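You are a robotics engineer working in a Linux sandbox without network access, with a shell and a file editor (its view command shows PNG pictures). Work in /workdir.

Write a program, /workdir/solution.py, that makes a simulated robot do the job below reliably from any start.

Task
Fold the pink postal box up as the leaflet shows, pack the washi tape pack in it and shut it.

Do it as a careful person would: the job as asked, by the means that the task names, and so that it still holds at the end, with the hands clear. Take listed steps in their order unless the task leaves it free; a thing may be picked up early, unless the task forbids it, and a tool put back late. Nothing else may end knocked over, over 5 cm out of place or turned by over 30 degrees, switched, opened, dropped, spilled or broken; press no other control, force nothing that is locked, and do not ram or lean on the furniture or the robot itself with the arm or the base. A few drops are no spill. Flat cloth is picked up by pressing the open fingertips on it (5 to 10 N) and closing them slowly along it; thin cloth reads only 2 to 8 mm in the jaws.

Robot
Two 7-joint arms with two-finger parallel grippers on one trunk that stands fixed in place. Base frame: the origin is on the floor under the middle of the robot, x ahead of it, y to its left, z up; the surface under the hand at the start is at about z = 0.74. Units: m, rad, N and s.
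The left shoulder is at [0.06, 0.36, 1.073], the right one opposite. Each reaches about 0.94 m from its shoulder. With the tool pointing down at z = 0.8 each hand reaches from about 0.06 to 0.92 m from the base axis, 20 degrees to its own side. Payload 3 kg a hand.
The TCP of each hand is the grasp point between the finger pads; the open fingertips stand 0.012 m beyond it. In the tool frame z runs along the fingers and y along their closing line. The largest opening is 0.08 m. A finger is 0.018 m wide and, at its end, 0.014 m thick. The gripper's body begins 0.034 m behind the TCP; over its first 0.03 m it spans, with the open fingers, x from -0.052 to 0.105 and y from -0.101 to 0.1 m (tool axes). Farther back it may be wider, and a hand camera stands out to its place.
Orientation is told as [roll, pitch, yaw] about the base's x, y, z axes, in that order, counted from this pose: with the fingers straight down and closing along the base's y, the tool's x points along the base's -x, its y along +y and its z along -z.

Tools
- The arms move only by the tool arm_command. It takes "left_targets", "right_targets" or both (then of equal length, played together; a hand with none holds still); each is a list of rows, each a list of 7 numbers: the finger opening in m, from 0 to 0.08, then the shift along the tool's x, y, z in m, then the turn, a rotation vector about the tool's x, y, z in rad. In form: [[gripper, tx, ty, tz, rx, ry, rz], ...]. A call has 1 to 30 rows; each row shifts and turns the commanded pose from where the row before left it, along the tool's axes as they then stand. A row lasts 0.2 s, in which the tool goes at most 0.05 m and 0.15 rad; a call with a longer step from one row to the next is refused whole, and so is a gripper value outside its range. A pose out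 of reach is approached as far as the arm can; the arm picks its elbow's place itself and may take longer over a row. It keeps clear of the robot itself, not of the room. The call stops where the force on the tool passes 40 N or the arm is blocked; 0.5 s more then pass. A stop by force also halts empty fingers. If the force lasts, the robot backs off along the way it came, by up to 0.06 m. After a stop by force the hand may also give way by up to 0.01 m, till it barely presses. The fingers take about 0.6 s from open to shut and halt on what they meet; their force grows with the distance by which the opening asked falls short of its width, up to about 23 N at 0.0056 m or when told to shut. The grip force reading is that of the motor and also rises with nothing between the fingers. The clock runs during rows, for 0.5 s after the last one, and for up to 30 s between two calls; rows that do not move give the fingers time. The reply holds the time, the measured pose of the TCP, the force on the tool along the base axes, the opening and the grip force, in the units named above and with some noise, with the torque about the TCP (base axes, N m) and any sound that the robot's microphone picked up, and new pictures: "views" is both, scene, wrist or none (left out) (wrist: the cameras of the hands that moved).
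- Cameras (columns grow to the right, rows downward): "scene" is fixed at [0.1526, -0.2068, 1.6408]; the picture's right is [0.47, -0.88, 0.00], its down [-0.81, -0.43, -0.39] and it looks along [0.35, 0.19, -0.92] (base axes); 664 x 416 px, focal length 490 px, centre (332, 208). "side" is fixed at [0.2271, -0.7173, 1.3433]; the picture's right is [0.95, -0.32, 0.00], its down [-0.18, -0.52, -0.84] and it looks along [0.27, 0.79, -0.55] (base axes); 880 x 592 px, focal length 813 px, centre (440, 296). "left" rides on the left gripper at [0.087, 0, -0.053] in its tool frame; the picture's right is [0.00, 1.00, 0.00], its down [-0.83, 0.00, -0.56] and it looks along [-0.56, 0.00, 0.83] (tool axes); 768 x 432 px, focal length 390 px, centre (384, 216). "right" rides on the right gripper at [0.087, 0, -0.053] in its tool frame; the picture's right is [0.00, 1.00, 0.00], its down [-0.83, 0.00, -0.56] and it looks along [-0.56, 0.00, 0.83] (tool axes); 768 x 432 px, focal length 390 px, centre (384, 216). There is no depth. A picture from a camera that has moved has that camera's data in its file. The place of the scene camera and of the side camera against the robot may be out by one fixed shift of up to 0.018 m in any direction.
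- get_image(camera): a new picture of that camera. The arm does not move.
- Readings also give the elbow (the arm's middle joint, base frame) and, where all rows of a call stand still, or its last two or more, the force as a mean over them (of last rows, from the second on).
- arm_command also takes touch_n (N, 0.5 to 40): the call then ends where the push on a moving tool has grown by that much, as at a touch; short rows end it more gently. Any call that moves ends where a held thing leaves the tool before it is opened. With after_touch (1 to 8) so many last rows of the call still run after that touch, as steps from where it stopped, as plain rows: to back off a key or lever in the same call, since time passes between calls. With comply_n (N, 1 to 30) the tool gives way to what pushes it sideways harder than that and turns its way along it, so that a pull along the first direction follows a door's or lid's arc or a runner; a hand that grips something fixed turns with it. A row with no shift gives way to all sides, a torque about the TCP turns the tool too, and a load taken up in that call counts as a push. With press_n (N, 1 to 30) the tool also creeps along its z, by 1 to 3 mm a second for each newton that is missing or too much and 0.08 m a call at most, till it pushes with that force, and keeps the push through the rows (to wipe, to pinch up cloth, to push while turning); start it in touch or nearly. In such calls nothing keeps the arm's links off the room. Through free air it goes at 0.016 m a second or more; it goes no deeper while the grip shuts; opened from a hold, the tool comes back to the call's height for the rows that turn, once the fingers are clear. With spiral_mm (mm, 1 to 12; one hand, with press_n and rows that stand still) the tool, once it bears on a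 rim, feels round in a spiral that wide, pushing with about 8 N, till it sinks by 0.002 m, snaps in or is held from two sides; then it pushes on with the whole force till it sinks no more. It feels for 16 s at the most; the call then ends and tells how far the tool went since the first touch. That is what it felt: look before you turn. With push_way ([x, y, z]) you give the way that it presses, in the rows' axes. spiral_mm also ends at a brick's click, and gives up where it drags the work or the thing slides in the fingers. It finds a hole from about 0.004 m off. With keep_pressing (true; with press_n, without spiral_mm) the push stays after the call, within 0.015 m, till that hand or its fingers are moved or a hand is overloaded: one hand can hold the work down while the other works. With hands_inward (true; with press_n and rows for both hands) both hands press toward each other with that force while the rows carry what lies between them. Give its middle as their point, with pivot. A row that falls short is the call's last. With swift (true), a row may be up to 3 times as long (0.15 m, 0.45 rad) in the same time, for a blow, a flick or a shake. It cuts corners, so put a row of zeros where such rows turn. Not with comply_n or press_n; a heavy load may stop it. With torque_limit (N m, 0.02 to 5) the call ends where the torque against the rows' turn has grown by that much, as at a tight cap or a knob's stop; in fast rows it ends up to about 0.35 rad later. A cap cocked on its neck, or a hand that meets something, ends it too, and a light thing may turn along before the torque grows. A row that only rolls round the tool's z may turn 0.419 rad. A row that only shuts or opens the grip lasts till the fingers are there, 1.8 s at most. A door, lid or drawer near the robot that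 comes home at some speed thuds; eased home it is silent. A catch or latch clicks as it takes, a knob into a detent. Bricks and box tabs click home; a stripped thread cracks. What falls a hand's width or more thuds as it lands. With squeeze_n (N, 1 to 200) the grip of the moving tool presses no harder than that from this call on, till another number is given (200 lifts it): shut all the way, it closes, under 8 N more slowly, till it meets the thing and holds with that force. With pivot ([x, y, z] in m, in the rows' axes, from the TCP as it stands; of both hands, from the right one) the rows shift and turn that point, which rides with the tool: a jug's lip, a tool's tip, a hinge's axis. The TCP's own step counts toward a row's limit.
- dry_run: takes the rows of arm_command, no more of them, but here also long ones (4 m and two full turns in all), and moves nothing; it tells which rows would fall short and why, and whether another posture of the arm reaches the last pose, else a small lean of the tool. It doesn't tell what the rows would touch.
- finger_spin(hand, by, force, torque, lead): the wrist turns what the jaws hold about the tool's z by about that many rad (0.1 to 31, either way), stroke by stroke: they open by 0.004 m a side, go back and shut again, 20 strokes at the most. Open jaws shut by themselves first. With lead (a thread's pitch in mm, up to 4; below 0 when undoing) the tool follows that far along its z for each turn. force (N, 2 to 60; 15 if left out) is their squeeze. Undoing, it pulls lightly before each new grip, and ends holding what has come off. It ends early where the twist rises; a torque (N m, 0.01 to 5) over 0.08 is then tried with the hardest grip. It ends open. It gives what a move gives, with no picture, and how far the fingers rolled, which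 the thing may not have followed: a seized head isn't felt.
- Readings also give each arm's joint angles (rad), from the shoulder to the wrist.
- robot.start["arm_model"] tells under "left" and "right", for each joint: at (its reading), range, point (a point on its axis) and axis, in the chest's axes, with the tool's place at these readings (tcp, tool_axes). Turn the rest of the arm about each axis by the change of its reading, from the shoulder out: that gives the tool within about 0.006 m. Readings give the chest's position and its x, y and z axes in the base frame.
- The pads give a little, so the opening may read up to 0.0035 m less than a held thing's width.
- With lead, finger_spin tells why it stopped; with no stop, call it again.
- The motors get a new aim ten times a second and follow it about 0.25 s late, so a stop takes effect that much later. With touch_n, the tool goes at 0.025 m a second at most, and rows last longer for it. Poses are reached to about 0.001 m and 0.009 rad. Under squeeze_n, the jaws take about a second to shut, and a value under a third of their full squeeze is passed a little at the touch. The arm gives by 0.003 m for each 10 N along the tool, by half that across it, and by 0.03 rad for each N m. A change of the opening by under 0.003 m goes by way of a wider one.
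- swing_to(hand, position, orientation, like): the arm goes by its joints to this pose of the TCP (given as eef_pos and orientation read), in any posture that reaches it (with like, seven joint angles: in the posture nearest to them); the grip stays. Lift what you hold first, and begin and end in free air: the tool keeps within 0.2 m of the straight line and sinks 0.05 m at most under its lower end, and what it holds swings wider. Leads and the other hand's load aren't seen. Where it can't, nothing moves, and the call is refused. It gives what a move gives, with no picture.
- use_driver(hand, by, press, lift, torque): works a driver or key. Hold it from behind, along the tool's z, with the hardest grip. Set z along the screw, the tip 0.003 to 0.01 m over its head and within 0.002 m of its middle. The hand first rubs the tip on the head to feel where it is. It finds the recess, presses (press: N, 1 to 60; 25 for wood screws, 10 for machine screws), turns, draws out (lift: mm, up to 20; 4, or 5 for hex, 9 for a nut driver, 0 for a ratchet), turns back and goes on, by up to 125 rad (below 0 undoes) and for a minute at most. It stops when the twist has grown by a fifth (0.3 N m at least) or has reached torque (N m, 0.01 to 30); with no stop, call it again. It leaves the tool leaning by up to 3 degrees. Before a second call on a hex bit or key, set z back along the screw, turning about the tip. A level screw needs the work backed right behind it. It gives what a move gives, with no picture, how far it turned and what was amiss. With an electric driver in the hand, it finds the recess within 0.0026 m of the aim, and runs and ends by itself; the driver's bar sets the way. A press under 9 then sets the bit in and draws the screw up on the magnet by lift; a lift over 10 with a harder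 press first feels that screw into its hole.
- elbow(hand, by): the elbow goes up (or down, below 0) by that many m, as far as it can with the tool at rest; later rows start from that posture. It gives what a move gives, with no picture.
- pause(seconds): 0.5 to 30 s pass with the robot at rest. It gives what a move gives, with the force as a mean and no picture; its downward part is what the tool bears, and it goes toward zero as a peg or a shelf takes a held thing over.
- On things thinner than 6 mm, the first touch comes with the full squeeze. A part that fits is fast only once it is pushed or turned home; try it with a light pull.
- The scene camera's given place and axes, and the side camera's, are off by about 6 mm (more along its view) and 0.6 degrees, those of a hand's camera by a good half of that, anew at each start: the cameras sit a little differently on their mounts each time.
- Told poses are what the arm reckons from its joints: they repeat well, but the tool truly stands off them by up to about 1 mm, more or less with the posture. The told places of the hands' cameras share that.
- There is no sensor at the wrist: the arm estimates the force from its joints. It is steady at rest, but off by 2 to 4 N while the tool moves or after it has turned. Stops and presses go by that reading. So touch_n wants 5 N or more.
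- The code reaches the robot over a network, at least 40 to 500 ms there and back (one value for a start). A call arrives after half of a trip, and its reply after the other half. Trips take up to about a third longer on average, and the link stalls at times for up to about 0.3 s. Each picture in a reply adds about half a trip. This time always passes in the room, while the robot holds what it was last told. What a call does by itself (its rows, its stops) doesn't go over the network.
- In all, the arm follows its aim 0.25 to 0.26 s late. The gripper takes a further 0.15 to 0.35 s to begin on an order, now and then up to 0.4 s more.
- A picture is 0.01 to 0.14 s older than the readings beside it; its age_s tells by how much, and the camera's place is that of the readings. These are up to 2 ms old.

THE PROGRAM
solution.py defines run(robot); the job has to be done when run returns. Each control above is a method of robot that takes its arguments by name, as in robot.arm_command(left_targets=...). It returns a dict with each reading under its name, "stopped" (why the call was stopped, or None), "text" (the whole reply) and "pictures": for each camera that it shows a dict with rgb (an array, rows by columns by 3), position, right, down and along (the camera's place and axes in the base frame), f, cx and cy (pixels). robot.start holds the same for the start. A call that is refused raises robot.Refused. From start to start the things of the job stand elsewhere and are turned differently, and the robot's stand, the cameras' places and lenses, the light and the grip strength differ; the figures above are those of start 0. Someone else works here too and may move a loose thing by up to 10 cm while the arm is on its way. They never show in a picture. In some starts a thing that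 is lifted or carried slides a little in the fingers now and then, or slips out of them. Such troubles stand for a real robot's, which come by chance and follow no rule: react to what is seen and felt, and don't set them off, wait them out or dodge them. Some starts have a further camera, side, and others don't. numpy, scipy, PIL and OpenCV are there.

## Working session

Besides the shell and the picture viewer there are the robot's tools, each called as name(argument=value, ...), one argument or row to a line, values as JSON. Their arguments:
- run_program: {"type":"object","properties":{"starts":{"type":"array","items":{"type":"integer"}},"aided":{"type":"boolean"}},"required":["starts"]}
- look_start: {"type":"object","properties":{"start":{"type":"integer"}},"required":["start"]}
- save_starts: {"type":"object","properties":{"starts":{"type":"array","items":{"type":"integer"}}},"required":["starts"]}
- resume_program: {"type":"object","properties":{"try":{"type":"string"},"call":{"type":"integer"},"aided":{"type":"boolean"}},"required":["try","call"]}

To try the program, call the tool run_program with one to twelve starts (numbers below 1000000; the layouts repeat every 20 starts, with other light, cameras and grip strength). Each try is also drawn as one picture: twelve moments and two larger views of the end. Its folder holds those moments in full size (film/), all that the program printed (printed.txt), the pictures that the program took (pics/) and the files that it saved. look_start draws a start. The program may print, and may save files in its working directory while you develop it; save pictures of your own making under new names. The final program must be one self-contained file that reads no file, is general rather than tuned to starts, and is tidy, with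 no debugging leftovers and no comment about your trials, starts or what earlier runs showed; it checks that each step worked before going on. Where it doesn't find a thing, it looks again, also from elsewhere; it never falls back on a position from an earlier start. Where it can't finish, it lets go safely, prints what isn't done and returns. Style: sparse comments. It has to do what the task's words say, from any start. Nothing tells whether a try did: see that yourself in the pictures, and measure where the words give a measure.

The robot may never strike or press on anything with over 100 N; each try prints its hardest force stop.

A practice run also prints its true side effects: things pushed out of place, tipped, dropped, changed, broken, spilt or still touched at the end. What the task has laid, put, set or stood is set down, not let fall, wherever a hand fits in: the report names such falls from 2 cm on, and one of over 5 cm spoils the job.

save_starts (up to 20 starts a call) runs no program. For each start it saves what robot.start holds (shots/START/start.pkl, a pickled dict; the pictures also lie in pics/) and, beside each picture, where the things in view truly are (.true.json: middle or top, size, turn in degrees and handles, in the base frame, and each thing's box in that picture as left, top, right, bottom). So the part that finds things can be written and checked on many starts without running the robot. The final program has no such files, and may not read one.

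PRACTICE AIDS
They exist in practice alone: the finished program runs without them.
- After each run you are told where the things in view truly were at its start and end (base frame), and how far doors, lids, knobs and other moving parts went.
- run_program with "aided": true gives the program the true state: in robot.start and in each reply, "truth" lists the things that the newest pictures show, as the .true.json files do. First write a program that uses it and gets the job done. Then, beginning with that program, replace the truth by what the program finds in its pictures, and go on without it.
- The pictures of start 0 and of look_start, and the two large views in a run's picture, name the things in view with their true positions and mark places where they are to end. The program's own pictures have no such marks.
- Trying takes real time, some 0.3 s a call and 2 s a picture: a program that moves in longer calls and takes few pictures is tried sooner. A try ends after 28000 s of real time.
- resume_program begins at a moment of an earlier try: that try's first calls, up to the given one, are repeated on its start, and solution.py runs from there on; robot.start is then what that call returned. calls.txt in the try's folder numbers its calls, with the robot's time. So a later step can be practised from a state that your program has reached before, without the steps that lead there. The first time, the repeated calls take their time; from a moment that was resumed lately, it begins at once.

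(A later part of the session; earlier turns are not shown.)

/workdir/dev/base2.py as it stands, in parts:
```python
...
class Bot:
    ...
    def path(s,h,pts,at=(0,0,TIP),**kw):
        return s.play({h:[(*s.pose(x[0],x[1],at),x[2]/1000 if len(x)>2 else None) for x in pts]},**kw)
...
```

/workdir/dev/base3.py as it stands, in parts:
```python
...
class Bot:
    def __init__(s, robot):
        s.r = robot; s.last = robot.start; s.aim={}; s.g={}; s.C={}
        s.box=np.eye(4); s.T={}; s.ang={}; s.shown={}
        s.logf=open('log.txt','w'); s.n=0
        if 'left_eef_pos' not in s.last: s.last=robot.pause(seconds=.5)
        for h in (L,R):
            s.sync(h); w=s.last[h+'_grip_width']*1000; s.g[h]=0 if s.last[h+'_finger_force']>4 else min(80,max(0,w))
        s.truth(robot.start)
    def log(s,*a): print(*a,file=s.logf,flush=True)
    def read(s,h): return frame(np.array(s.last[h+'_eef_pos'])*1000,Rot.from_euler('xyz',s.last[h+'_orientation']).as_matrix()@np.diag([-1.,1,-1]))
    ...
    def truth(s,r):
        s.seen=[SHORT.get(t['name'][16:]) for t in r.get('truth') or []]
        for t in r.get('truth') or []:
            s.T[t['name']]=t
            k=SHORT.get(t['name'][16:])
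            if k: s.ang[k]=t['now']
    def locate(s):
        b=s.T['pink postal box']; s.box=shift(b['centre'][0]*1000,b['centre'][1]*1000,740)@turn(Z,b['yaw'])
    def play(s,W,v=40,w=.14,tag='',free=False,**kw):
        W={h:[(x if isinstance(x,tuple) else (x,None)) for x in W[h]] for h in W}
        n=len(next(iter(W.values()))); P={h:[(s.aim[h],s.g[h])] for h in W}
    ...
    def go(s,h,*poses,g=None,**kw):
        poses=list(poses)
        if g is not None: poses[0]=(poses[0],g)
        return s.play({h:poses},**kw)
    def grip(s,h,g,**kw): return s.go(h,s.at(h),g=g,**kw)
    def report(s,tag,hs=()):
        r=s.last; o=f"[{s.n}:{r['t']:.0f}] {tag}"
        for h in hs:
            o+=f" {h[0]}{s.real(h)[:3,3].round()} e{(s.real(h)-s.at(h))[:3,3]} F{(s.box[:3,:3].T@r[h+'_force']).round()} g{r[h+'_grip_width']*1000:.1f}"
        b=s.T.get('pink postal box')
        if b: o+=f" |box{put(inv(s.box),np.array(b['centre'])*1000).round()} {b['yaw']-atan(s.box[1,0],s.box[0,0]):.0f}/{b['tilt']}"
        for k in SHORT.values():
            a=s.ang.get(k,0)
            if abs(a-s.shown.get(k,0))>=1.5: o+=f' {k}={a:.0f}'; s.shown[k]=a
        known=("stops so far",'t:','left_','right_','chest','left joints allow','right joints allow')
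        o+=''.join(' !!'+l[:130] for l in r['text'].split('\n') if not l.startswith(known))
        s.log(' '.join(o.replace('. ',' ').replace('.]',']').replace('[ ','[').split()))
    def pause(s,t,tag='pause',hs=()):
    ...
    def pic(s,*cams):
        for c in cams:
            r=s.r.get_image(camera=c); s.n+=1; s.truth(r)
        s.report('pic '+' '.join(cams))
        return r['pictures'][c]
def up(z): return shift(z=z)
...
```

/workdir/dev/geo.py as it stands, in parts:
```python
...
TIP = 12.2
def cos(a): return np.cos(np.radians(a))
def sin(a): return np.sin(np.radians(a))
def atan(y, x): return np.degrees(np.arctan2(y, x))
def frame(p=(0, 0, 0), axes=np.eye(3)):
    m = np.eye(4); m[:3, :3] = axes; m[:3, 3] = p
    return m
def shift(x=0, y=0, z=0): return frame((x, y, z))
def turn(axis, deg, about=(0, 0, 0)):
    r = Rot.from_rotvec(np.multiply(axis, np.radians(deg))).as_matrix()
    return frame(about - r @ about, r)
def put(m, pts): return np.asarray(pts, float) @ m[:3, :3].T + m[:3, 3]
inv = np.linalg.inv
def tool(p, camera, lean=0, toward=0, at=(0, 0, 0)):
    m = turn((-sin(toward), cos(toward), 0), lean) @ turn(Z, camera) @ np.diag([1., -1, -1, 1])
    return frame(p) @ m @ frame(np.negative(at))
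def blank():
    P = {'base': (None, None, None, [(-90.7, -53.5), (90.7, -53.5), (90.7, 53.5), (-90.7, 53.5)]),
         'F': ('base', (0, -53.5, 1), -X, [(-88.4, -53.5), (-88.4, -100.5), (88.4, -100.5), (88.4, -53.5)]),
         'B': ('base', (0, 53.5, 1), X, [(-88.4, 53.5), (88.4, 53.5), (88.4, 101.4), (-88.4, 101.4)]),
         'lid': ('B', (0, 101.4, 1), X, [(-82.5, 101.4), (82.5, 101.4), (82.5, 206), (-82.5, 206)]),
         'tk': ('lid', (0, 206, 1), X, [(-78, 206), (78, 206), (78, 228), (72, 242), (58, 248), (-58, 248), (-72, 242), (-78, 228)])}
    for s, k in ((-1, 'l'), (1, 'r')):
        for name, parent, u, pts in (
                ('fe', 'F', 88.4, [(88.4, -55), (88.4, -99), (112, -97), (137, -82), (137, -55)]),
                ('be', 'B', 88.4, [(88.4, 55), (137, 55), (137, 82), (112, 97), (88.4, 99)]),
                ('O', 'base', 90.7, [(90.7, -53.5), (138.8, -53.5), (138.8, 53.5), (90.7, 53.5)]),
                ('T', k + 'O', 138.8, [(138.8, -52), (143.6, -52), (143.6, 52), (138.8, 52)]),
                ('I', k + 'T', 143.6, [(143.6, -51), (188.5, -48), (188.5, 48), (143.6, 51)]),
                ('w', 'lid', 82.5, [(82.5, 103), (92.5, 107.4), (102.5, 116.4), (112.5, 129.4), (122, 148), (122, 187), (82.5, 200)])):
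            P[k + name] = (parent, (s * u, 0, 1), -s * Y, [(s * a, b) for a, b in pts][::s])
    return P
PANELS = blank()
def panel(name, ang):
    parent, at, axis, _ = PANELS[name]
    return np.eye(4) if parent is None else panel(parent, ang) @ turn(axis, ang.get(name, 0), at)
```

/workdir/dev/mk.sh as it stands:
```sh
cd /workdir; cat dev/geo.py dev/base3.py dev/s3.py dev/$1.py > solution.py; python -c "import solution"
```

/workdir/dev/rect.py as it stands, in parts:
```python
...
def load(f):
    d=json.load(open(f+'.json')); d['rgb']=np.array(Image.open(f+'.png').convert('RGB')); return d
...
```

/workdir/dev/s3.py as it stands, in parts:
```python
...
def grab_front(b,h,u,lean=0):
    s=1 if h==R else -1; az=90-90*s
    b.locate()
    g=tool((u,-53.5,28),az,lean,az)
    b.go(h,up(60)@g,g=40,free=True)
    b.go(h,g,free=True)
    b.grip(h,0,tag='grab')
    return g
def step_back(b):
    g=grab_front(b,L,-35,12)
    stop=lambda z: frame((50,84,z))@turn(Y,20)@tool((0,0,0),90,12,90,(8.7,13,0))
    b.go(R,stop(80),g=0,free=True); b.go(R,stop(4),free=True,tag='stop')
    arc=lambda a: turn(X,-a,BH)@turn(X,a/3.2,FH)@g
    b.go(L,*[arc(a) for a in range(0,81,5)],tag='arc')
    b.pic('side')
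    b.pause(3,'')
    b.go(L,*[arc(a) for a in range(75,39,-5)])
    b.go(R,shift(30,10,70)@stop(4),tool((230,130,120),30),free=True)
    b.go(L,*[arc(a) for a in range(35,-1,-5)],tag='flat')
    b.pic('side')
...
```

View /workdir/pics/m.png

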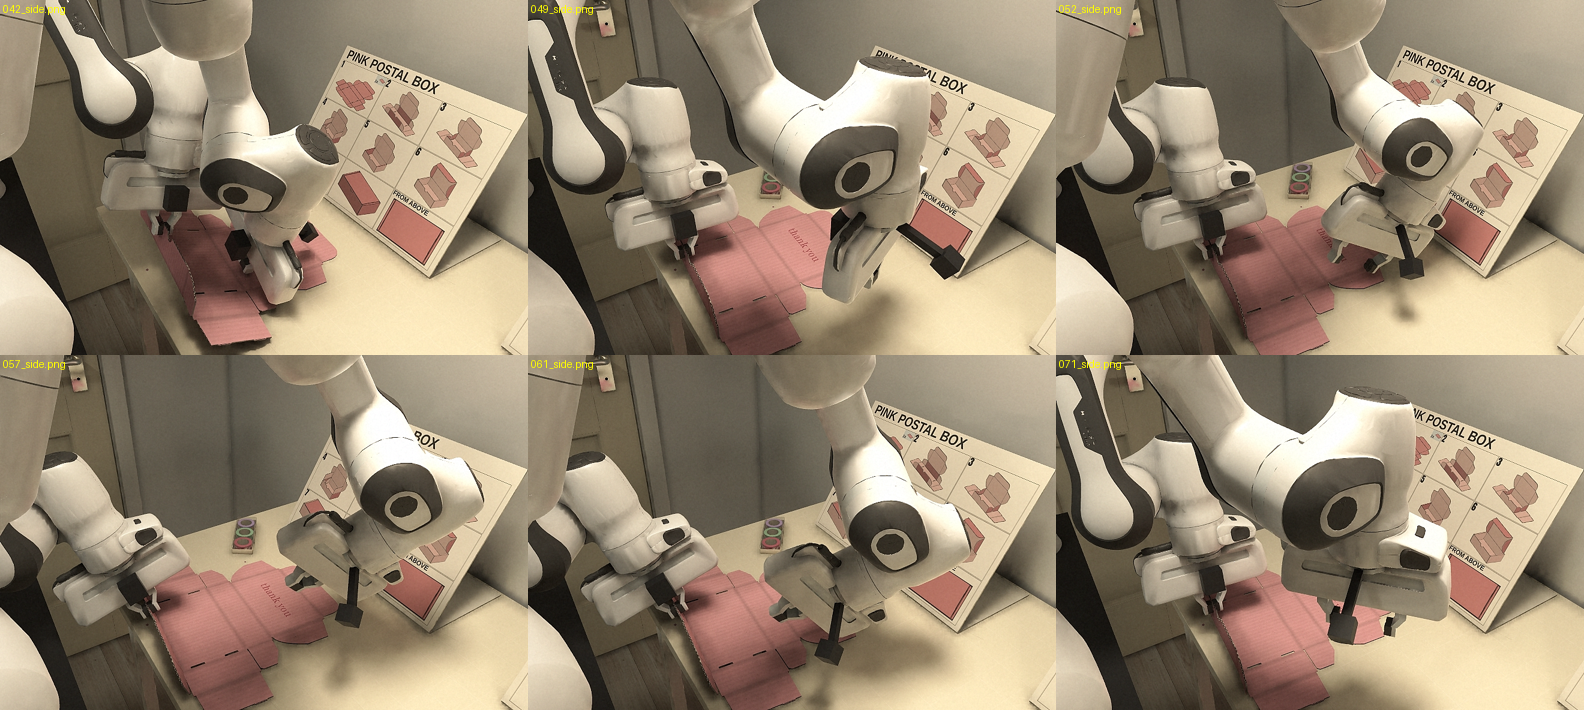

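```bash
cd /workdir && python - <<'EOF'
import pickle, numpy as np
np.set_printoptions(suppress=True, precision=3, linewidth=200)
s=pickle.load(open('shots/16/start.pkl','rb'))
print([k for k in s])
for h in ('left','right'):
    m=s['arm_model'][h]
    print(h, m if not isinstance(m,dict) else {k:(v if k!='joints' else '') for k,v in m.items()})
    for j in m.get('joints',[]): print(j)
EOF
for g in osmesa egl; do MUJOCO_GL=$g python -c "
import mujoco
m=mujoco.MjModel.from_xml_string('<mujoco><worldbody><geom size=\"1\"/></worldbody></mujoco>')
r=mujoco.Renderer(m,100,100); print('ok')" 2>&1 | tail -1; done
```

```text
['stopped', 'text', 't', 'left_eef_pos', 'left_orientation', 'left_force', 'left_torque', 'left_grip_width', 'left_finger_force', 'left_joint angles', 'left_elbow', 'right_eef_pos', 'right_orientation', 'right_force', 'right_torque', 'right_grip_width', 'right_finger_force', 'right_joint angles', 'right_elbow', 'chest position', 'chest axes', 'pictures', 'arm_model']
left {'at': [0.28833, 0.42289, 0.06091, 1.71775, -0.02705, 1.00025, 0.35989], 'range': [[-2.86234, 2.86234], [-1.72788, 1.72788], [-2.86234, 2.86234], [0.10472, 3.03687], [-2.86234, 2.86234], [-0.57596, 3.12414], [-3.64774, 2.07694]], 'point': [[0.06, 0.36, 0.0], [0.06, 0.36, 0.0], [0.1843, 0.3231, 0.2882], [0.2549, 0.297, 0.2544], [0.6001, 0.1697, 0.1169], [0.6001, 0.1697, 0.1169], [0.6826, 0.1386, 0.01]], 'axis': [[0.0, 0.0, -1.0], [0.2843, 0.9587, 0.0], [-0.3935, 0.1167, -0.9119], [0.337, 0.9412, -0.025], [-0.7885, 0.2966, 0.5388], [0.3508, 0.9364, -0.0022], [-0.0006, 0.0026, 1.0]], 'slides': [False, False, False, False, False, False, False], 'tcp': [0.6827, 0.1383, -0.09], 'tool_axes': [[-1.0, -0.0014, -0.0006], [-0.0014, 1.0, -0.0026], [0.0006, -0.0026, -1.0]]}
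right {'at': [0.03613, -0.39043, 0.08203, 2.57384, 0.0377, 0.95539, 0.08988], 'range': [[-2.86234, 2.86234], [-1.72788, 1.72788], [-2.86234, 2.86234], [0.10472, 3.03687], [-2.86234, 2.86234], [-0.57596, 3.12414], [-3.64774, 2.07694]], 'point': [[0.06, -0.36, 0.0], [0.06, -0.36, 0.0], [-0.0602, -0.3643, 0.2922], [0.0156, -0.3548, 0.3235], [0.3752, -0.3192, 0.1698], [0.3752, -0.3192, 0.1698], [0.4631, -0.3113, 0.063]], 'axis': [[0.0, 0.0, 1.0], [-0.0361, 0.9993, 0.0], [-0.3803, -0.0137, 0.9248], [-0.1117, 0.9933, -0.0312], [0.8143, 0.0735, -0.5758], [-0.0901, 0.9959, -0.0003], [0.0018, -0.0002, -1.0]], 'slides': [False, False, False, False, False, False, False], 'tcp': [0.4633, -0.3113, -0.037], 'tool_axes': [[-1.0, -0.0003, -0.0018], [-0.0003, 1.0, -0.0002], [0.0018, -0.0002, -1.0]]}
AttributeError: 'NoneType' object has no attribute 'glGetError'
AttributeError: 'NoneType' object has no attribute 'eglQueryString'
```

```bash
cd /workdir && cat > dev/sim.py <<'EOF'
"""Rough offline stand-in for the robot: floating hands, elasto-plastic card, kinematic arms."""
import mujoco, sys
sys.path.insert(0,'/workdir/dev')
from geo import *
from scipy.spatial import ConvexHull
def cube(x,y,z): return [(a,b,c) for a in x for b in y for c in z]
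def cyl(r,z0,z1): return [(r*cos(a),r*sin(a),z) for a in range(0,360,30) for z in (z0,z1)]
HAND={'body':cube((-22,22),(-100,100),(-46,))+cube((-31,31),(-102,102),(-60,-105)),
      'blk':cube((-52,-25),(-22,22),(-58,-95)),'cam':cube((70,105),(-18,18),(-48,-80)),
      'strut':cube((80,92),(-7,7),(-70,))+cube((25,40),(-7,7),(-118,)),'l7':cyl(46,-105,-200)}
FING=cube((-8.6,8.6),(0,13),(0,))+cube((-10.5,10.5),(0,26.4),(-42,-52))
def seg(a,b,c,d):
    t=np.linspace(0,1,12)[:,None]; return np.linalg.norm((a+(b-a)*t)[:,None]-(c+(d-c)*t)[None],axis=2).min()
class Arm:
    def __init__(s,m):
        s.q0=np.array(m['at']); s.q=s.q0.copy(); s.lim=np.array(m['range']); o=np.array([0,0,1072.8])
        s.pt=np.array(m['point'])*1000+o; s.ax=np.array(m['axis']); s.ax/=np.linalg.norm(s.ax,axis=1)[:,None]
        s.T0=frame(np.array(m['tcp'])*1000+o,Rot.from_matrix(np.array(m['tool_axes']).T).as_matrix())
    def fk(s,q):
        Rs=Rot.from_rotvec(s.ax*(q-s.q0)[:,None]).as_matrix(); T=np.eye(4); P=[]; A=[]
        for i in range(7):
            P.append(put(T,s.pt[i])); A.append(T[:3,:3]@s.ax[i]); T=T@frame(s.pt[i]-Rs[i]@s.pt[i],Rs[i])
        return T@s.T0,np.array(P),np.array(A)
    def ik(s,goal):
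        for it in range(25):
            T,P,A=s.fk(s.q); e=np.r_[(goal[:3,3]-T[:3,3])/1000,Rot.from_matrix(goal[:3,:3]@T[:3,:3].T).as_rotvec()*.3]
            if np.abs(e).max()<2e-4: break
            J=np.r_[np.cross(A,T[:3,3]-P).T/1000,A.T*.3]
            dq=J.T@np.linalg.solve(J@J.T+1e-4*np.eye(6),e)
            blocked=((s.q+dq<s.lim[:,0])|(s.q+dq>s.lim[:,1]))
            if blocked.any() and it%2: J[:,blocked]=0; dq=J.T@np.linalg.solve(J@J.T+1e-4*np.eye(6),e)
            s.q=np.clip(s.q+np.clip(dq,-.2,.2),*s.lim.T)
        return np.linalg.norm(e)*1000
    def caps(s):
        T,P,A=s.fk(s.q); z=T[:3,2]
        return [(P[0]-Z*330,P[0],75),(P[0],P[2],65),(P[2],P[3],65),(P[3],P[4],60),(P[4],P[6]-107*z,55),(P[6]-150*z,P[6]-20*z,48)]
class Refused(Exception): pass
class Sim:
    Refused=Refused
    def __init__(s,box=(360,-100,-90),ang={},pack=(578,98,55,10),start=16,k=.75,mu=.5,hands=None,latched=(),leaf=660):
        st=pickle.load(open(f'/workdir/shots/{start}/start.pkl','rb'))
        s.arm={h:Arm(st['arm_model'][h]) for h in (L,R)}; s.meshes={}
        def geom(name,pts,extra=''):
            s.meshes[name]=np.array(pts,float); return f'<geom name="{name}" type="mesh" mesh="{name}" {extra}/>'
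        f=lambda v:' '.join(f'{x:.6g}' for x in np.ravel(v))
        s.len={}
        def body(n):
            par,at,ax,pts=PANELS[n]; pts=np.array(pts)
            area=abs(np.sum(pts[:,0]*np.roll(pts[:,1],1)-pts[:,1]*np.roll(pts[:,0],1)))/2
            o=f'<body name="{n}">'
            if par is None: o+='<freejoint/>'
            else:
                l=np.ptp(pts[:,0 if ax[0] else 1])/177; s.len[n]=l
                o+=f'<joint name="{n}" pos="{f(np.array(at)/1000)}" axis="{f(ax)}" stiffness="{k*l*.0573}" frictionloss="{k*l*.005}" damping="{l*.0015}" armature="2e-5" solimpfriction=".999 .999 .001" solreffriction=".004 1"/>'
            o+=geom(n,[(a,b,z) for a,b in pts for z in (.1,1.9)],f'mass="{max(area*3.3e-7,.0005)}" contype="1" conaffinity="15"')
            return o+''.join(body(c) for c in PANELS if PANELS[c][0]==n)+'</body>'
        w=body('base')+'<body name="pack"><freejoint/>'+geom('pack',cube((-62,62),(-22,22),(-10,10)),'mass=".04" contype="1" conaffinity="15"')+'</body>'
        eq=act=''
        for h,ct in ((L,2),(R,4)):
            c=f'contype="{ct}" conaffinity="{15-ct}"'
            w+=f'<body name="{h}" gravcomp="1"><freejoint/><inertial pos="0 0 0" mass="4" diaginertia=".05 .05 .05"/>'+''.join(geom(h[0].upper()+n,p,c) for n,p in HAND.items())
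            for sg,n in ((1,'p'),(-1,'m')):
                w+=f'<body name="{h}{n}" gravcomp="1"><joint name="{h}{n}" type="slide" axis="0 {sg} 0" range="0 .04" damping="300" armature="1"/>'+geom(h[0].upper()+'f'+n,np.array(FING)*(1,sg,1),c+' mass=".02"')+'</body>'
                act+=f'<position joint="{h}{n}" kp="8200" forcerange="-23 23"/>'
            w+='</body>'; eq+=f'<joint joint1="{h}p" joint2="{h}m" solref=".004 1" solimp=".99 .99 .001"/>'
        for q in 'lr': eq+=f'<connect name="{q}" body1="{q}I" body2="base" anchor="0 0 0" active="false"/>'
        xml=f'''<mujoco><option timestep=".001" cone="elliptic" impratio="10" integrator="implicitfast"><flag multiccd="enable"/></option>
<default><geom friction="{mu}" solref=".004 1" solimp=".99 .999 .0005"/></default>
<asset>{''.join(f'<mesh name="{n}" vertex="{f(p/1000)}"/>' for n,p in s.meshes.items())}</asset>
<worldbody><geom name="table" type="plane" size="2 2 .1" pos="0 0 .74" contype="8" conaffinity="7"/>{w}</worldbody><equality>{eq}</equality><actuator>{act}</actuator></mujoco>'''
        s.m=m=mujoco.MjModel.from_xml_string(xml); s.d=d=mujoco.MjData(m)
        s.names=list(s.len); s.adr=np.array([m.joint(n).qposadr[0] for n in s.names])
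        s.place('base',shift(box[0],box[1],740)@turn(Z,box[2])); s.place('pack',shift(pack[0],pack[1],740+pack[3])@turn(Z,pack[2]))
        for n,a in ang.items():
            a=a if isinstance(a,tuple) else (a,a*.95); i=m.joint(n).qposadr[0]; d.qpos[i]=np.radians(a[0]); m.qpos_spring[i]=np.radians(a[1])
        for q,sg in (('l',-1),('r',1)):
            i=m.equality(q).id; m.eq_data[i,:6]=[sg*.1908,0,.001,sg*.0859,0,.002]; d.eq_active[i]=q in latched
        s.aim={}; s.g={}; s.keep={}; s.sq={L:23,R:23}; s.leaf=leaf
        for h in (L,R):
            a=s.arm[h]; T=a.T0
            if hands and h in hands:
                D=inv(T)@hands[h]@shift(z=-TIP); r=Rot.from_matrix(D[:3,:3]).as_rotvec()
                for t in np.linspace(0,1,20): a.ik(T@frame(D[:3,3]*t,Rot.from_rotvec(r*t).as_matrix()))
                T=T@D
            s.aim[h]=T; s.g[h]=.08; s.place(h,T@shift(z=TIP)); d.joint(h+'p').qpos=d.joint(h+'m').qpos=.04
        s.bid={h:m.body(h).id for h in (L,R)}; s.dof={h:m.body(h).dofadr[0] for h in (L,R)}
        s.gname=[m.geom(i).name for i in range(m.ngeom)]; s.shots=[]
        mujoco.mj_forward(m,d); s.notes={}; s.run(s.aim,.2); s.start=s.reply()
    def place(s,n,T):
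        a=s.m.jnt_qposadr[s.m.body(n).jntadr[0]]; s.d.qpos[a:a+7]=[*T[:3,3]/1000,*np.roll(Rot.from_matrix(T[:3,:3]).as_quat(),1)]
    def pose(s,n): b=s.d.body(n); return frame(b.xpos*1000,b.xmat.reshape(3,3))
    def run(s,to,dt):
        m,d=s.m,s.d; N=int(dt/.005); tr={}; ts=np.arange(1,N+1)/N; e=np.zeros(3); f6=np.zeros(6)
        for h in (L,R):
            a=s.aim[h]; b=to.get(h,a); r=Rot.from_matrix(a[:3,:3])*Rot.from_rotvec(Rot.from_matrix(a[:3,:3].T@b[:3,:3]).as_rotvec()*ts[:,None])
            p=(a[:3,3]+(b[:3,3]-a[:3,3])*ts[:,None]+r.apply([0,0,TIP]))/1000
            tr[h]=(p,np.roll(r.as_quat(),1,axis=1),(p[-1]-p[0])/dt*N/(N-1),Rot.from_matrix(a[:3,:3].T@b[:3,:3]).as_rotvec()/dt)
        d.ctrl[:]=np.repeat([s.g[h]/2 if s.g[h]>0 else -.003 for h in (L,R)],2)
        m.actuator_forcerange[:,0]=np.repeat([-min(23,s.sq[h]) for h in (L,R)],2)
        for i in range(N):
            for h,(p,q,v,w) in tr.items():
                b=s.bid[h]; k=s.dof[h]; mujoco.mju_subQuat(e,q[i],d.xquat[b])
                d.qfrc_applied[k:k+3]=4500*(p[i]-d.xpos[b])+250*(v-d.qvel[k:k+3])
                d.qfrc_applied[k+3:k+6]=60*e+3*(w-d.qvel[k+3:k+6])
            mujoco.mj_step(m,d,5)
            if i%4: continue
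            th=np.degrees(d.qpos[s.adr]); t0=np.degrees(m.qpos_spring[s.adr])
            t0=np.clip(t0+(th-t0)*.02/90,th-28-.33*np.maximum(th,0),th+28+.33*np.maximum(-th,0)+.12*np.maximum(th,0)); m.qpos_spring[s.adr]=np.radians(t0)
            for q,sg in (('l',-1),('r',1)):
                j=m.equality(q).id
                if not d.eq_active[j] and th[s.names.index(q+'O')]>80 and np.linalg.norm(put(s.pose(q+'I'),(sg*190.8,0,1))-put(s.pose('base'),(sg*85.9,0,2)))<2: d.eq_active[j]=1; s.notes['sound click '+q]=0
            s.F={L:np.zeros(3),R:np.zeros(3)}
            for j in range(d.ncon):
                c=d.contact[j]; a,b=s.gname[c.geom1],s.gname[c.geom2]
                for x,y,sg in ((a,b,-1),(b,a,1)):
                    if x[0] in 'LR':
                        mujoco.mj_contactForce(m,d,j,f6); s.F[L if x[0]=='L' else R]+=sg*c.frame.reshape(3,3).T@f6[:3]
                        key=(x[:2] if x[1]=='f' else x.upper())+':'+y; s.notes[key]=max(s.notes.get(key,0),f6[0])
        s.aim.update(to)
    def reply(s,stopped=None):
        r={'t':s.d.time,'stopped':stopped,'pictures':{c:None for c in ('scene','side',L,R)}}
        for h in (L,R):
            T=s.pose(h)@shift(z=-TIP); r[h+'_eef_pos']=T[:3,3]/1000; r[h+'_orientation']=Rot.from_matrix(T[:3,:3]@np.diag([-1.,1,-1])).as_euler('xyz')
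            r[h+'_force']=s.F[h]; r[h+'_grip_width']=2*s.d.joint(h+'p').qpos[0]; r[h+'_finger_force']=-s.d.actuator_force[0 if h==L else 2]; r[h+'_joint angles']=s.arm[h].q
        tr=[]
        for n,name,z in (('base','pink postal box',1),('pack','washi tape pack',0)):
            T=s.pose(n); tr.append({'name':name,'centre':put(T,(0,0,z))/1000,'yaw':atan(T[1,0],T[0,0]),'tilt':round(np.degrees(np.arccos(min(1,T[2,2]))))})
        r['truth']=tr; r['angles']=dict(zip(s.names,np.degrees(s.d.qpos[s.adr])))
        r['text']='t:'+(f'\n{stopped}' if stopped else '')+''.join('\n'+k for k in s.notes if 'sound' in k)
        r['notes']={k:v for k,v in s.notes.items() if 'sound' not in k}; s.notes={}
        return r
    def arm_command(s,left_targets=None,right_targets=None,press_n=None,push_way=None,squeeze_n=None,touch_n=None,**kw):
        W={h:x for h,x in ((L,left_targets),(R,right_targets)) if x}
        for h in W:
            if squeeze_n: s.sq[h]=squeeze_n
        for rows in zip(*W.values()):
            to={}; dt=.2
            for h,row in zip(W,rows):
                to[h]=s.aim[h]@frame(np.array(row[1:4])*1000,Rot.from_rotvec(row[4:]).as_matrix())
                if row[0]!=s.g[h] and np.abs(row[1:]).max()<1e-6: dt=.8
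                s.g[h]=row[0]
                if press_n:
                    way=s.aim[h][:3,:3]@(push_way or Z); to[h]=frame(way*np.clip((press_n+s.F[h]@way)/5,-2,2))@to[h]
                e=s.arm[h].ik(to[h]); a=s.arm[h]; mg=np.minimum(a.q-a.lim[:,0],a.lim[:,1]-a.q)
                if e>1: s.notes[h[0].upper()+'REACH']=max(e,s.notes.get(h[0].upper()+'REACH',0))
                if mg.min()<.1: s.notes[f'{h[0].upper()}JOINT{mg.argmin()+1}']=mg.min()
            A,B=s.arm[L].caps(),s.arm[R].caps(); gap=min(seg(a[0],a[1],b[0],b[1])-a[2]-b[2] for a in A[2:] for b in B[2:])
            if gap<25: s.notes['ARMGAP']=min(gap,s.notes.get('ARMGAP',99))
            s.run(to,dt)
            for h in (L,R):
                if np.linalg.norm(s.F[h])>40 or (touch_n and h in W and np.linalg.norm(s.F[h])>touch_n):
                    s.aim={k:s.pose(k)@shift(z=-TIP) for k in (L,R)}; s.run({},.3)
                    return s.reply(f'stopped {h}: '+('touch' if touch_n else 'force limit'))
        s.run({},.3); return s.reply()
    def pause(s,seconds):
        s.run({},.3); th=s.d.qpos[s.adr]; s.m.qpos_spring[s.adr]+=(th-s.m.qpos_spring[s.adr])*seconds/90; s.d.time+=seconds; return s.reply()
    def get_image(s,camera):
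        if camera=='side': s.shots.append(s.draw())
        return s.reply()
    def draw(s,size=300):
        c=put(s.pose('base'),(0,40,60)); out=[]
        for az,el in ((-80,12),(-160,35)):
            al=-np.array([cos(az)*cos(el),sin(az)*cos(el),sin(el)]); rt=np.cross(al,Z); rt/=np.linalg.norm(rt); M=np.array([rt,np.cross(al,rt),al])
            im=np.full((size,size*4//3,3),235,np.uint8); zb=np.full(im.shape[:2],1e9); yy,xx=np.mgrid[:size,:size*4//3]
            for n,p in s.meshes.items():
                P=(put(s.pose(s.m.body(s.m.geom(n).bodyid[0]).name),p)-c)@M.T*size/330+(size*2/3,size/2,0); H=ConvexHull(P)
                col=np.array((90,140,230) if n[0]=='L' else (90,200,120) if n[0]=='R' else (200,200,60) if n=='pack' else (245,140,150))
                for t,e in zip(H.simplices,H.equations):
                    if e[2]>-1e-3: continue
                    mk=cv2.fillConvexPoly(np.zeros(zb.shape,np.uint8),np.int32(P[t,:2]*16),1,shift=4)>0
                    z=np.clip(-(e[0]*xx+e[1]*yy+e[3])/e[2],P[t,2].min(),P[t,2].max()); mk&=z<zb; zb[mk]=z[mk]
                    im[mk]=col*(.6+.4*(e[:3]@M@[-.3,-.5,.8]))
            out.append(im)
        return np.vstack(out)
    def save(s,name='s'):
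        if s.shots: cv2.imwrite(f'/workdir/pics/{name}.png',np.hstack(s.shots[-5:])[...,::-1])
EOF
python - <<'EOF'
s=open('/workdir/dev/base3.py').read()
s=s.replace("""            if k: s.ang[k]=t['now']
""","""            if k: s.ang[k]=t['now']
        s.ang.update(r.get('angles',{}))
        for k,v in r.get('notes',{}).items(): s.notes[k]=(min if k=='ARMGAP' else max)(v,s.notes.get(k,v))
        if 'left_joint angles' in r and 'notes' not in r: print(json.dumps([list(r[h+'_joint angles']) for h in (L,R)]),file=s.jf,flush=True)
""").replace("s.shown={}\n","s.shown={}; s.notes={}; s.jf=open('joints.txt','w')\n")
s=s.replace("""        s.log(' '.join(o.replace""","""        if s.notes: o+=' {'+' '.join(f'{k}={v:.0f}' for k,v in s.notes.items())+'}'; s.notes={}
        s.log(' '.join(o.replace""")
s=s.replace("""        s.report('pic '+' '.join(cams))
""","")
open('/workdir/dev/base3.py','w').write(s)
EOF
cat > dev/t1.py <<'EOF'
import os,sys,time; sys.path[:0]=['/workdir','/workdir/dev']; os.makedirs('/tmp/w',exist_ok=True); os.chdir('/tmp/w')
from sim import *
import solution
s=Sim(ang=dict(F=(86,81),lfe=-5,rfe=-5))
t=time.time(); solution.run(s); s.save(); print(open('log.txt').read(),time.time()-t)
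EOF
sh dev/mk.sh e24; python dev/t1.py
```

```text
[6:6] grab l[-35 -54 28] e[0 -0 -0] F[0 -0 -0] g1.7 |box[-0 0 1] 0/0 F=90 lfe=-5 rfe=-5 {Lf:F=14}
[8:11] stop r[38 75 10] e[-0 -0 0] F[0 0 0] g-1.1 |box[-0 0 1] 0/0 {Lf:F=6 RJOINT7=0 Rf:B=0}
[9:12] arc l[-35 -39 78] e[0 0 0] F[0 -0 -0] g1.7 |box[-0 1 33] -0/22 F=87 B=10 lid=11 !!stopped left: force limit {Lf:F=25 LBODY:Rbody=45 RBODY:Lbody=45}
[12:16] stop l[-35 -17 97] e[0 0 0] F[0 -0 -0] g1.7 |box[-0 14 45] -1/34 B=16 lid=17 !!stopped left: force limit {Lf:F=10 LBODY:Rbody=58 RBODY:Lbody=58 Rf:B=3}
[13:17] stop r[53 98 39] e[0 0 0] F[0 0 0] g-1.1 |box[1 11 52] -2/32 F=82 B=13 lid=15 tk=3 !!stopped left: force limit {Lf:F=8 LBODY:Rbody=56 RBODY:Lbody=56}
[14:19] flat l[-35 -54 28] e[0 -0 0] F[0 -0 -0] g1.7 |box[-0 0 2] 0/1 F=89 B=1 lid=0 {Lf:F=12 LBODY:Rbody=31 RBODY:Lbody=31}
[17:23] fork r[104 136 44] e[0 0 0] F[0 0 0] g70.0 |box[-0 0 2] 0/1 {Lf:F=6}
[19:24] lifted r[103 104 141] e[-0 0 -0] F[0 0 0] g70.0 l[-35 -63 27] e[0 0 0] F[-0 0 -0] g1.7 |box[-0 -0 2] 0/1 F=69 {Lf:F=9}
[20:26] closing r[103 126 117] e[-0 -0 0] F[0 0 0] g5.0 |box[-0 -0 2] 0/1 {Lf:F=7}
[21:27] pinch r[103 126 117] e[-0 -0 0] F[0 0 0] g-1.1 |box[-0 -0 2] 0/1 {Lf:F=8}
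[23:28] mid r[103 84 126] e[-0 0 0] F[0 0 0] g-1.1 |box[-0 -0 2] 0/1 {Lf:F=9}
[24:30] over r[103 51 88] e[-0 -0 0] F[0 0 0] g-1.1 |box[-0 -0 2] 0/1 {Lf:F=9}
[26:38] pause l[-35 -63 27] e[0 0 0] F[0 0 -0] g1.7 r[103 51 88] e[-0 -0 0] F[0 0 0] g-1.1 |box[-0 -0 2] 0/1 {Lf:F=7}
[27:40] return r[103 86 118] e[-0 -0 0] F[0 0 0] g-1.1 |box[-0 -0 2] 0/1 {Lf:F=9}
[28:41] open r[103 86 118] e[-0 -0 0] F[0 0 0] g60.0 |box[-0 -0 2] 0/1 {Lf:F=8}
[30:44] down l[-35 -54 28] e[0 -0 0] F[0 -0 -0] g1.7 |box[-0 0 2] 0/1 F=89 {Lf:F=11}
 5.766111373901367
```

```bash
cd /workdir && python - <<'EOF'
s=open('dev/s3.py').read()
s=s.replace("g=grab_front(b,L,-35,12)","g=grab_front(b,L,-45,15)")
s=s.replace("stop=lambda z: frame((50,84,z))@turn(Y,20)@tool((0,0,0),90,12,90,(8.7,13,0))","stop=lambda z: tool((112,88,z),90,12,90,XC)")
s=s.replace("b.go(R,stop(80),g=0,free=True)","b.go(R,stop(80),g=70,free=True)")
open('dev/s3.py','w').write(s)
EOF
sh dev/mk.sh e24; python dev/t1.py
```

```text
[6:6] grab l[-45 -54 28] e[0 -0 -0] F[0 -0 -0] g1.7 |box[-0 0 1] 0/0 F=90 lfe=-5 rfe=-5 {Lf:F=8}
[8:11] stop r[112 79 6] e[-0 -0 0] F[0 0 0] g70.0 |box[-0 0 1] 0/0 {Lf:F=6}
[9:14] arc l[-45 57 122] e[0 -0.4 0.2] F[0 -2 1] g1.5 |box[-2 52 56] -2/69 F=76 B=64 rfe=-13 lid=4 {Lf:F=24 Rf:B=8 RL7:rfe=2 RBLK:base=2 RBLK:rO=1 RL7:F=4}
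[14:24] flat l[-45 -54 28] e[-0 -0 0] F[-0 -0 0] g1.7 |box[-1 0 1] 0/0 F=90 B=6 rfe=-8 lid=-5 rw=2 {Lf:F=24 RL7:F=2 RL7:rfe=1 Rf:B=13}
[17:27] fork r[104 136 44] e[-0 0 -0] F[0 0 0] g70.0 |box[-1 0 1] 0/0 {Lf:F=6}
[19:28] lifted r[103 104 141] e[-0 0 -0] F[0 0 0] g70.0 l[-45 -63 27] e[0 0 -0] F[0 0 -0] g1.7 |box[-1 0 1] 0/1 F=69 {Lf:F=10}
[20:29] closing r[103 126 117] e[-0 -0 -0] F[0 0 0] g5.0 |box[-1 -0 1] 0/1 {Lf:F=7}
[21:30] pinch r[103 126 117] e[-0 -0 -0] F[0 0 0] g-1.1 |box[-1 0 1] 0/1 {Lf:F=10}
[23:32] mid r[103 84 126] e[-0 0 -0] F[0 0 0] g-1.1 |box[-1 0 1] 0/1 {Lf:F=12}
[24:34] over r[103 51 88] e[-0 -0 0] F[0 0 0] g-1.1 |box[-1 -0 2] 0/1 {Lf:F=8}
[26:42] pause l[-45 -63 27] e[0 0 -0] F[0 0 -0] g1.7 r[103 51 88] e[-0 -0 -0] F[0 0 0] g-1.1 |box[-1 0 2] 0/1 {Lf:F=11}
[27:44] return r[103 86 118] e[-0 -0 -0] F[0 0 0] g-1.1 |box[-1 -0 1] 0/1 {Lf:F=6}
[28:45] open r[103 86 118] e[-0 -0 -0] F[0 0 0] g60.0 |box[-1 0 2] 0/1 {Lf:F=8}
[30:47] down l[-45 -54 28] e[-0 -0 -0] F[-0 -0 -0] g1.7 |box[-1 0 1] 0/0 F=90 {Lf:F=7}
 6.569871187210083
```

View /workdir/pics/s.png

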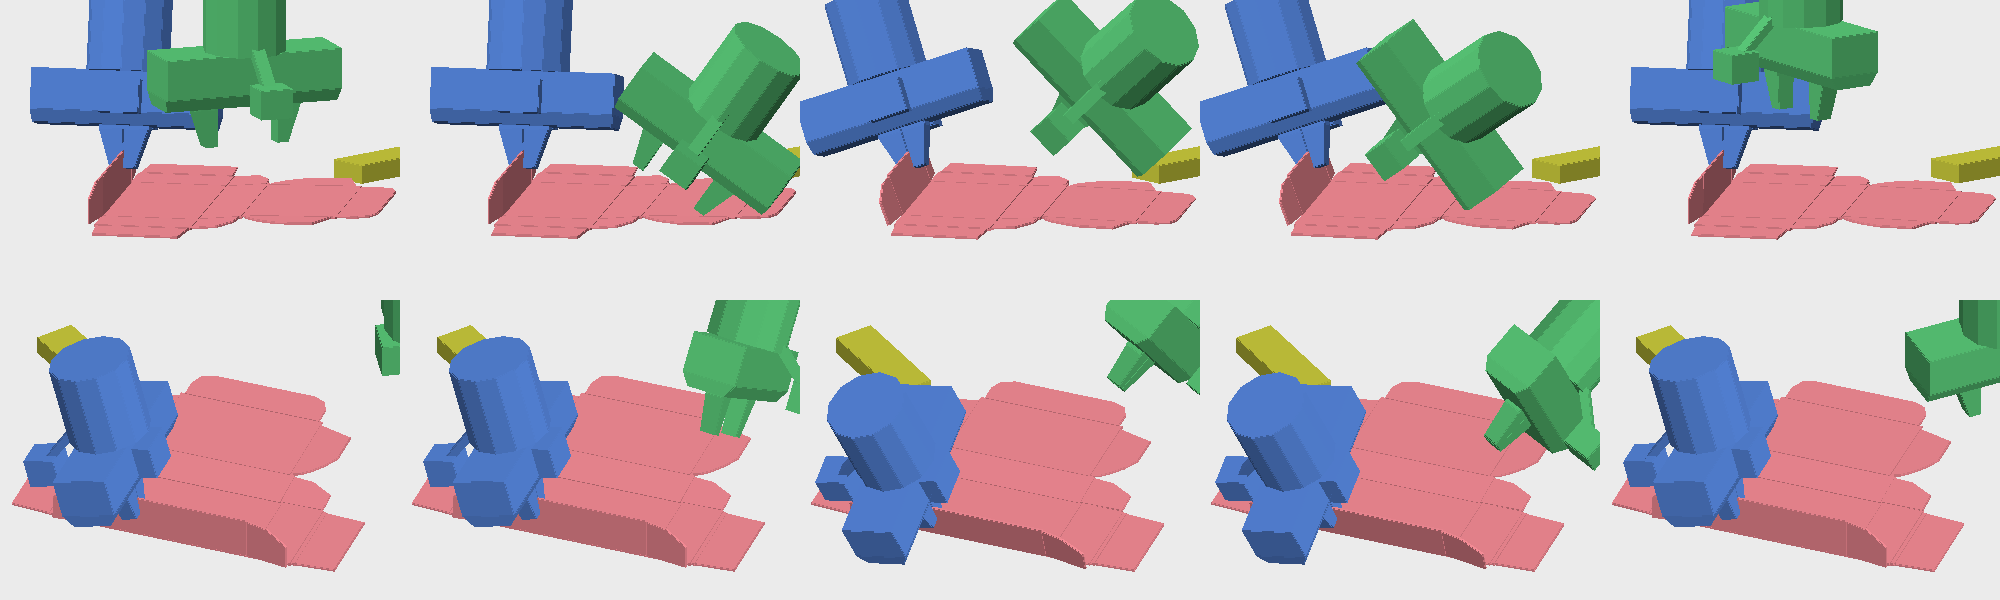

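```bash
cd /workdir && cat > dev/s3.py <<'EOF'
FH=(0,-53.5,1); BH=(0,53.5,1)
def grab_front(b,h,u,lean=0):
    s=1 if h==R else -1; az=90-90*s
    b.locate()
    g=tool((u,-53.5,28),az,lean,az)
    b.go(h,up(60)@g,g=40,free=True)
    b.go(h,g,free=True)
    b.grip(h,0,tag='grab')
    return g
def step_back(b):
    g=grab_front(b,L,-30,15)
    def fork(p,slope,out,m,gap): return frame(p)@turn(X,slope)@turn(Z,-out)@turn(X,m-90)@tool((0,0,0),0,at=(0,1-gap/2,0))
    def spot(H,gam,B=0,l=0,u=104): return put(up(H)@turn(X,gam,FH)@panel('lid',dict(B=B,lid=l)),(u,163,1))
    H=110; sl=-np.degrees(np.arcsin(H/301)); v=spot(H,sl)[1]
    b.play({R:[(fork((140,v,60),0,90,54,70),70)],L:[up(H)@turn(X,sl/2,FH)@g]},free=R,tag='raised')
    b.go(R,fork((135,v,11),0,90,54,70),fork((108,v,11),0,90,54,70),v=10,tag='under')
    b.pic('side')
    ts=np.linspace(0,1,13)[1:]; H1=8; G=15
    def mid(t):
        h=H+(H1-H)*t
        return fork(spot(h,sl+(G-sl)*t,20*t,5*t)-Z*18*(1-t),40*t,90-65*t,54-50*t,70), up(h)@turn(X,sl/2*(1-t),FH)@g
    b.play({R:[mid(t)[0] for t in ts],L:[mid(t)[1] for t in ts]},tag='lifted')
    b.pic('side')
    def wing(B,l,gap=2,G=G): return fork(spot(H1,G,B,l),G+B+l,25,0,gap)
    b.go(R,*[(wing(20,5,k),k) for k in (55,40,25,12,5)],v=8,tag='closing')
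    b.grip(R,0,tag='pinch')
    b.pic('side')
    Bs=np.linspace(30,147,14)
    b.go(R,*[wing(B,25-B) for B in Bs[:7]],tag='mid')
    b.go(R,*[wing(B,25-B) for B in Bs[7:]],tag='over')
    b.pic('side')
    b.pause(8,hs=[L,R])
    b.go(R,*[wing(B,np.interp(B,[88,147],[-68,-122])) for B in np.linspace(140,88,7)],tag='return')
    b.grip(R,60,tag='open')
    b.go(R,shift(80)@b.at(R),free=True)
    b.go(L,g,tag='down')
    b.go(R,tool((220,80,150),-45),free=True)
    b.pic('scene','side'); b.report('end')
EOF
sh dev/mk.sh e24; python dev/t1.py
```

```text
[6:6] grab l[-30 -54 28] e[0 -0 -0] F[0 -0 -0] g1.7 |box[-0 0 1] 0/0 F=90 lfe=-5 rfe=-5 {Lf:F=11}
[7:8] raised r[112 148 80] e[0 -0 0] F[0 0 0] g70.0 l[-30 -48 137] e[0 0 -0] F[0 0 -0] g1.7 |box[1 -6 86] 0/29 F=72 B=5 rO=-2 lid=7 tk=3 {Lf:F=24}
[8:10] under r[81 148 31] e[0 0 -0] F[0 -0 -0] g70.0 |box[1 -6 86] 0/29 rbe=-5 rw=11 {Lf:F=25 RCAM:rbe=0 Rf:rw=1}
[10:13] lifted r[103 113 128] e[0 0 -0] F[0 0 -0] g70.0 l[-30 -54 36] e[-0 -0 -0] F[-0 -0 -0] g1.7 |box[1 -1 21] -0/10 F=99 B=20 rO=-4 lid=12 rw=16 {Lf:F=23 Rf:rw=2}
[12:14] closing r[104 135 105] e[0 0.1 -0 ] F[0 0 -0] g5.1 |box[1 -1 20] 0/9 B=23 lid=14 rw=1 {Lf:F=8 Rf:rw=1}
[13:15] pinch r[104 135 105] e[0.2 0.2 0 ] F[2 2 1] g1.5 |box[1 -1 20] -0/9 B=33 lid=-1 rw=-3 tk=1 {Lf:F=18 Rf:rw=21}
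[15:17] mid r[105 91 124] e[0.6 1.3 0.2] F[3 5 2] g1.5 |box[0 -3 22] -1/12 F=101 B=84 lid=-55 {Lf:F=33 Rf:rw=23 LBODY:B=15}
[16:19] over r[105 53 91] e[0.9 1.4 0.3] F[7 11 -0] g1.5 |box[0 -3 16] -2/7 F=96 B=136 lbe=-56 rbe=-43 lT=3 rO=-6 lid=-103 lw=3 {Lf:F=26 LBODY:B=18 Rf:rw=33 LBODY:lid=13}
[18:27] pause l[-31 -55 36] e[-0.8 -1.4 -0.3] F[-3 -5 -1] g2.0 r[105 53 91] e[0.8 1.3 0.3] F[3 5 1] g1.4 |box[0 -3 16] -2/7 lO=-2 {Lf:F=23 LBODY:lid=5 Rf:rw=18}
[19:29] return r[104 90 119] e[-0.2 0.4 -0 ] F[1 5 1] g1.5 |box[1 -2 22] -1/13 F=102 B=83 lbe=-17 rbe=-7 lO=0 lid=-60 {Lf:F=26 LBODY:lid=6 Rf:rw=21 LBODY:B=5}
[20:30] open r[104 90 119] e[0 0 -0] F[0 0 -0] g60.0 |box[-0 0 10] -0/4 F=90 B=79 lid=-46 rw=4 {Lf:F=21 Rf:rw=1}
[22:31] down l[-30 -54 29] e[0.3 -0 0.6] F[1 -0 3] g1.7 |box[-2 -0 2] -0/1 B=69 lbe=-16 rO=0 lid=-54 {Lf:F=15 Rf:rw=0}
[25:33] end |box[-2 -0 2] -0/1 {Lf:F=6}
 5.983870267868042
```

```bash
cd /workdir && sed -i 's/(88.4, -55)/(88.4, -56)/; s/(137, -55)/(137, -56)/; s/(88.4, 55), (137, 55)/(88.4, 56), (137, 56)/' dev/geo.py && python - <<'EOF'
s=open('dev/s3.py').read()
s=s.replace("up(h)@turn(X,sl/2*(1-t),FH)@g","up(h)@turn(X,sl/2*(1-t)+20*t,FH)@g")
s=s.replace("b.go(R,fork((135,v,11),0,90,54,70),fork((108,v,11),0,90,54,70)","b.go(R,fork((135,v,13),-15,90,54,70),fork((108,v,13),-15,90,54,70)")
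s=s.replace("fork((140,v,60),0,90","fork((140,v,60),-15,90").replace(",40*t,90-65*t",",55*t-15,90-65*t")
s=s.replace("b.go(R,shift(80)@b.at(R),free=True)","b.go(R,shift(100)@b.at(R),free=True)")
open('dev/s3.py','w').write(s)
EOF
sh dev/mk.sh e24; python dev/t1.py | tail -11
```

```text
[10:13] lifted r[103 113 128] e[0 0 -0] F[0 0 -0] g70.0 l[-30 -63 34] e[-0 -0 -0] F[-0 -0 -0] g1.7 |box[3 -3 25] -2/14 F=83 B=12 rO=-5 lid=12 {Lf:F=26 Rf:rw=1}
[12:14] closing r[104 135 105] e[0 0 -0] F[0 0 0] g5.0 |box[3 -3 27] -2/15 lfe=-8 lT=2 rw=3 {Lf:F=26 Rf:rw=1}
[13:15] pinch r[104 135 105] e[0 -0.2 -0.1] F[-0 0 -1] g1.4 |box[3 -3 27] -2/15 lid=16 rw=-5 tk=1 {Lf:F=17 Rf:rw=25}
[15:17] mid r[104 90 124] e[-0.2 0.3 0.1] F[-1 1 0] g1.3 |box[3 -3 23] -2/11 F=81 B=81 lO=-2 lI=2 lid=-52 rw=-4 {Lf:F=24 Rf:rw=24}
[16:19] over r[104 52 91] e[0.1 0.6 0.2] F[0 3 1] g1.4 |box[0 -2 19] -1/8 F=78 B=140 lO=-5 lid=-108 rw=-2 {Lf:F=26 Rf:rw=23}
[18:27] pause l[-30 -63 34] e[-0.1 -0.6 -0.2] F[-5 -4 -1] g1.5 r[104 52 91] e[0.1 0.6 0.2] F[5 4 1] g1.5 |box[-0 -2 19] -1/8 {Lf:F=23 Rf:rw=19}
[19:29] return r[104 90 119] e[-0.1 0.1 -0 ] F[-1 0 -1] g1.1 |box[-1 -3 24] -1/14 F=84 B=82 lid=-61 {Lf:F=22 Rf:rw=18}
[20:30] open r[104 90 119] e[0 0 -0] F[-0 0 -0] g60.0 |box[-1 -1 13] -0/2 F=71 lid=-50 rw=3 {Lf:F=9 Rf:rw=0}
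[22:32] down l[-30 -54 28] e[0 -0 0] F[0 -0 0] g1.7 |box[-1 -0 3] -0/1 F=90 B=61 lO=1 lid=-60 {Lf:F=15 Rf:rw=0}
[25:34] end |box[-1 -0 3] -0/1 rO=-3 {Lf:F=6}
 5.926282167434692
```

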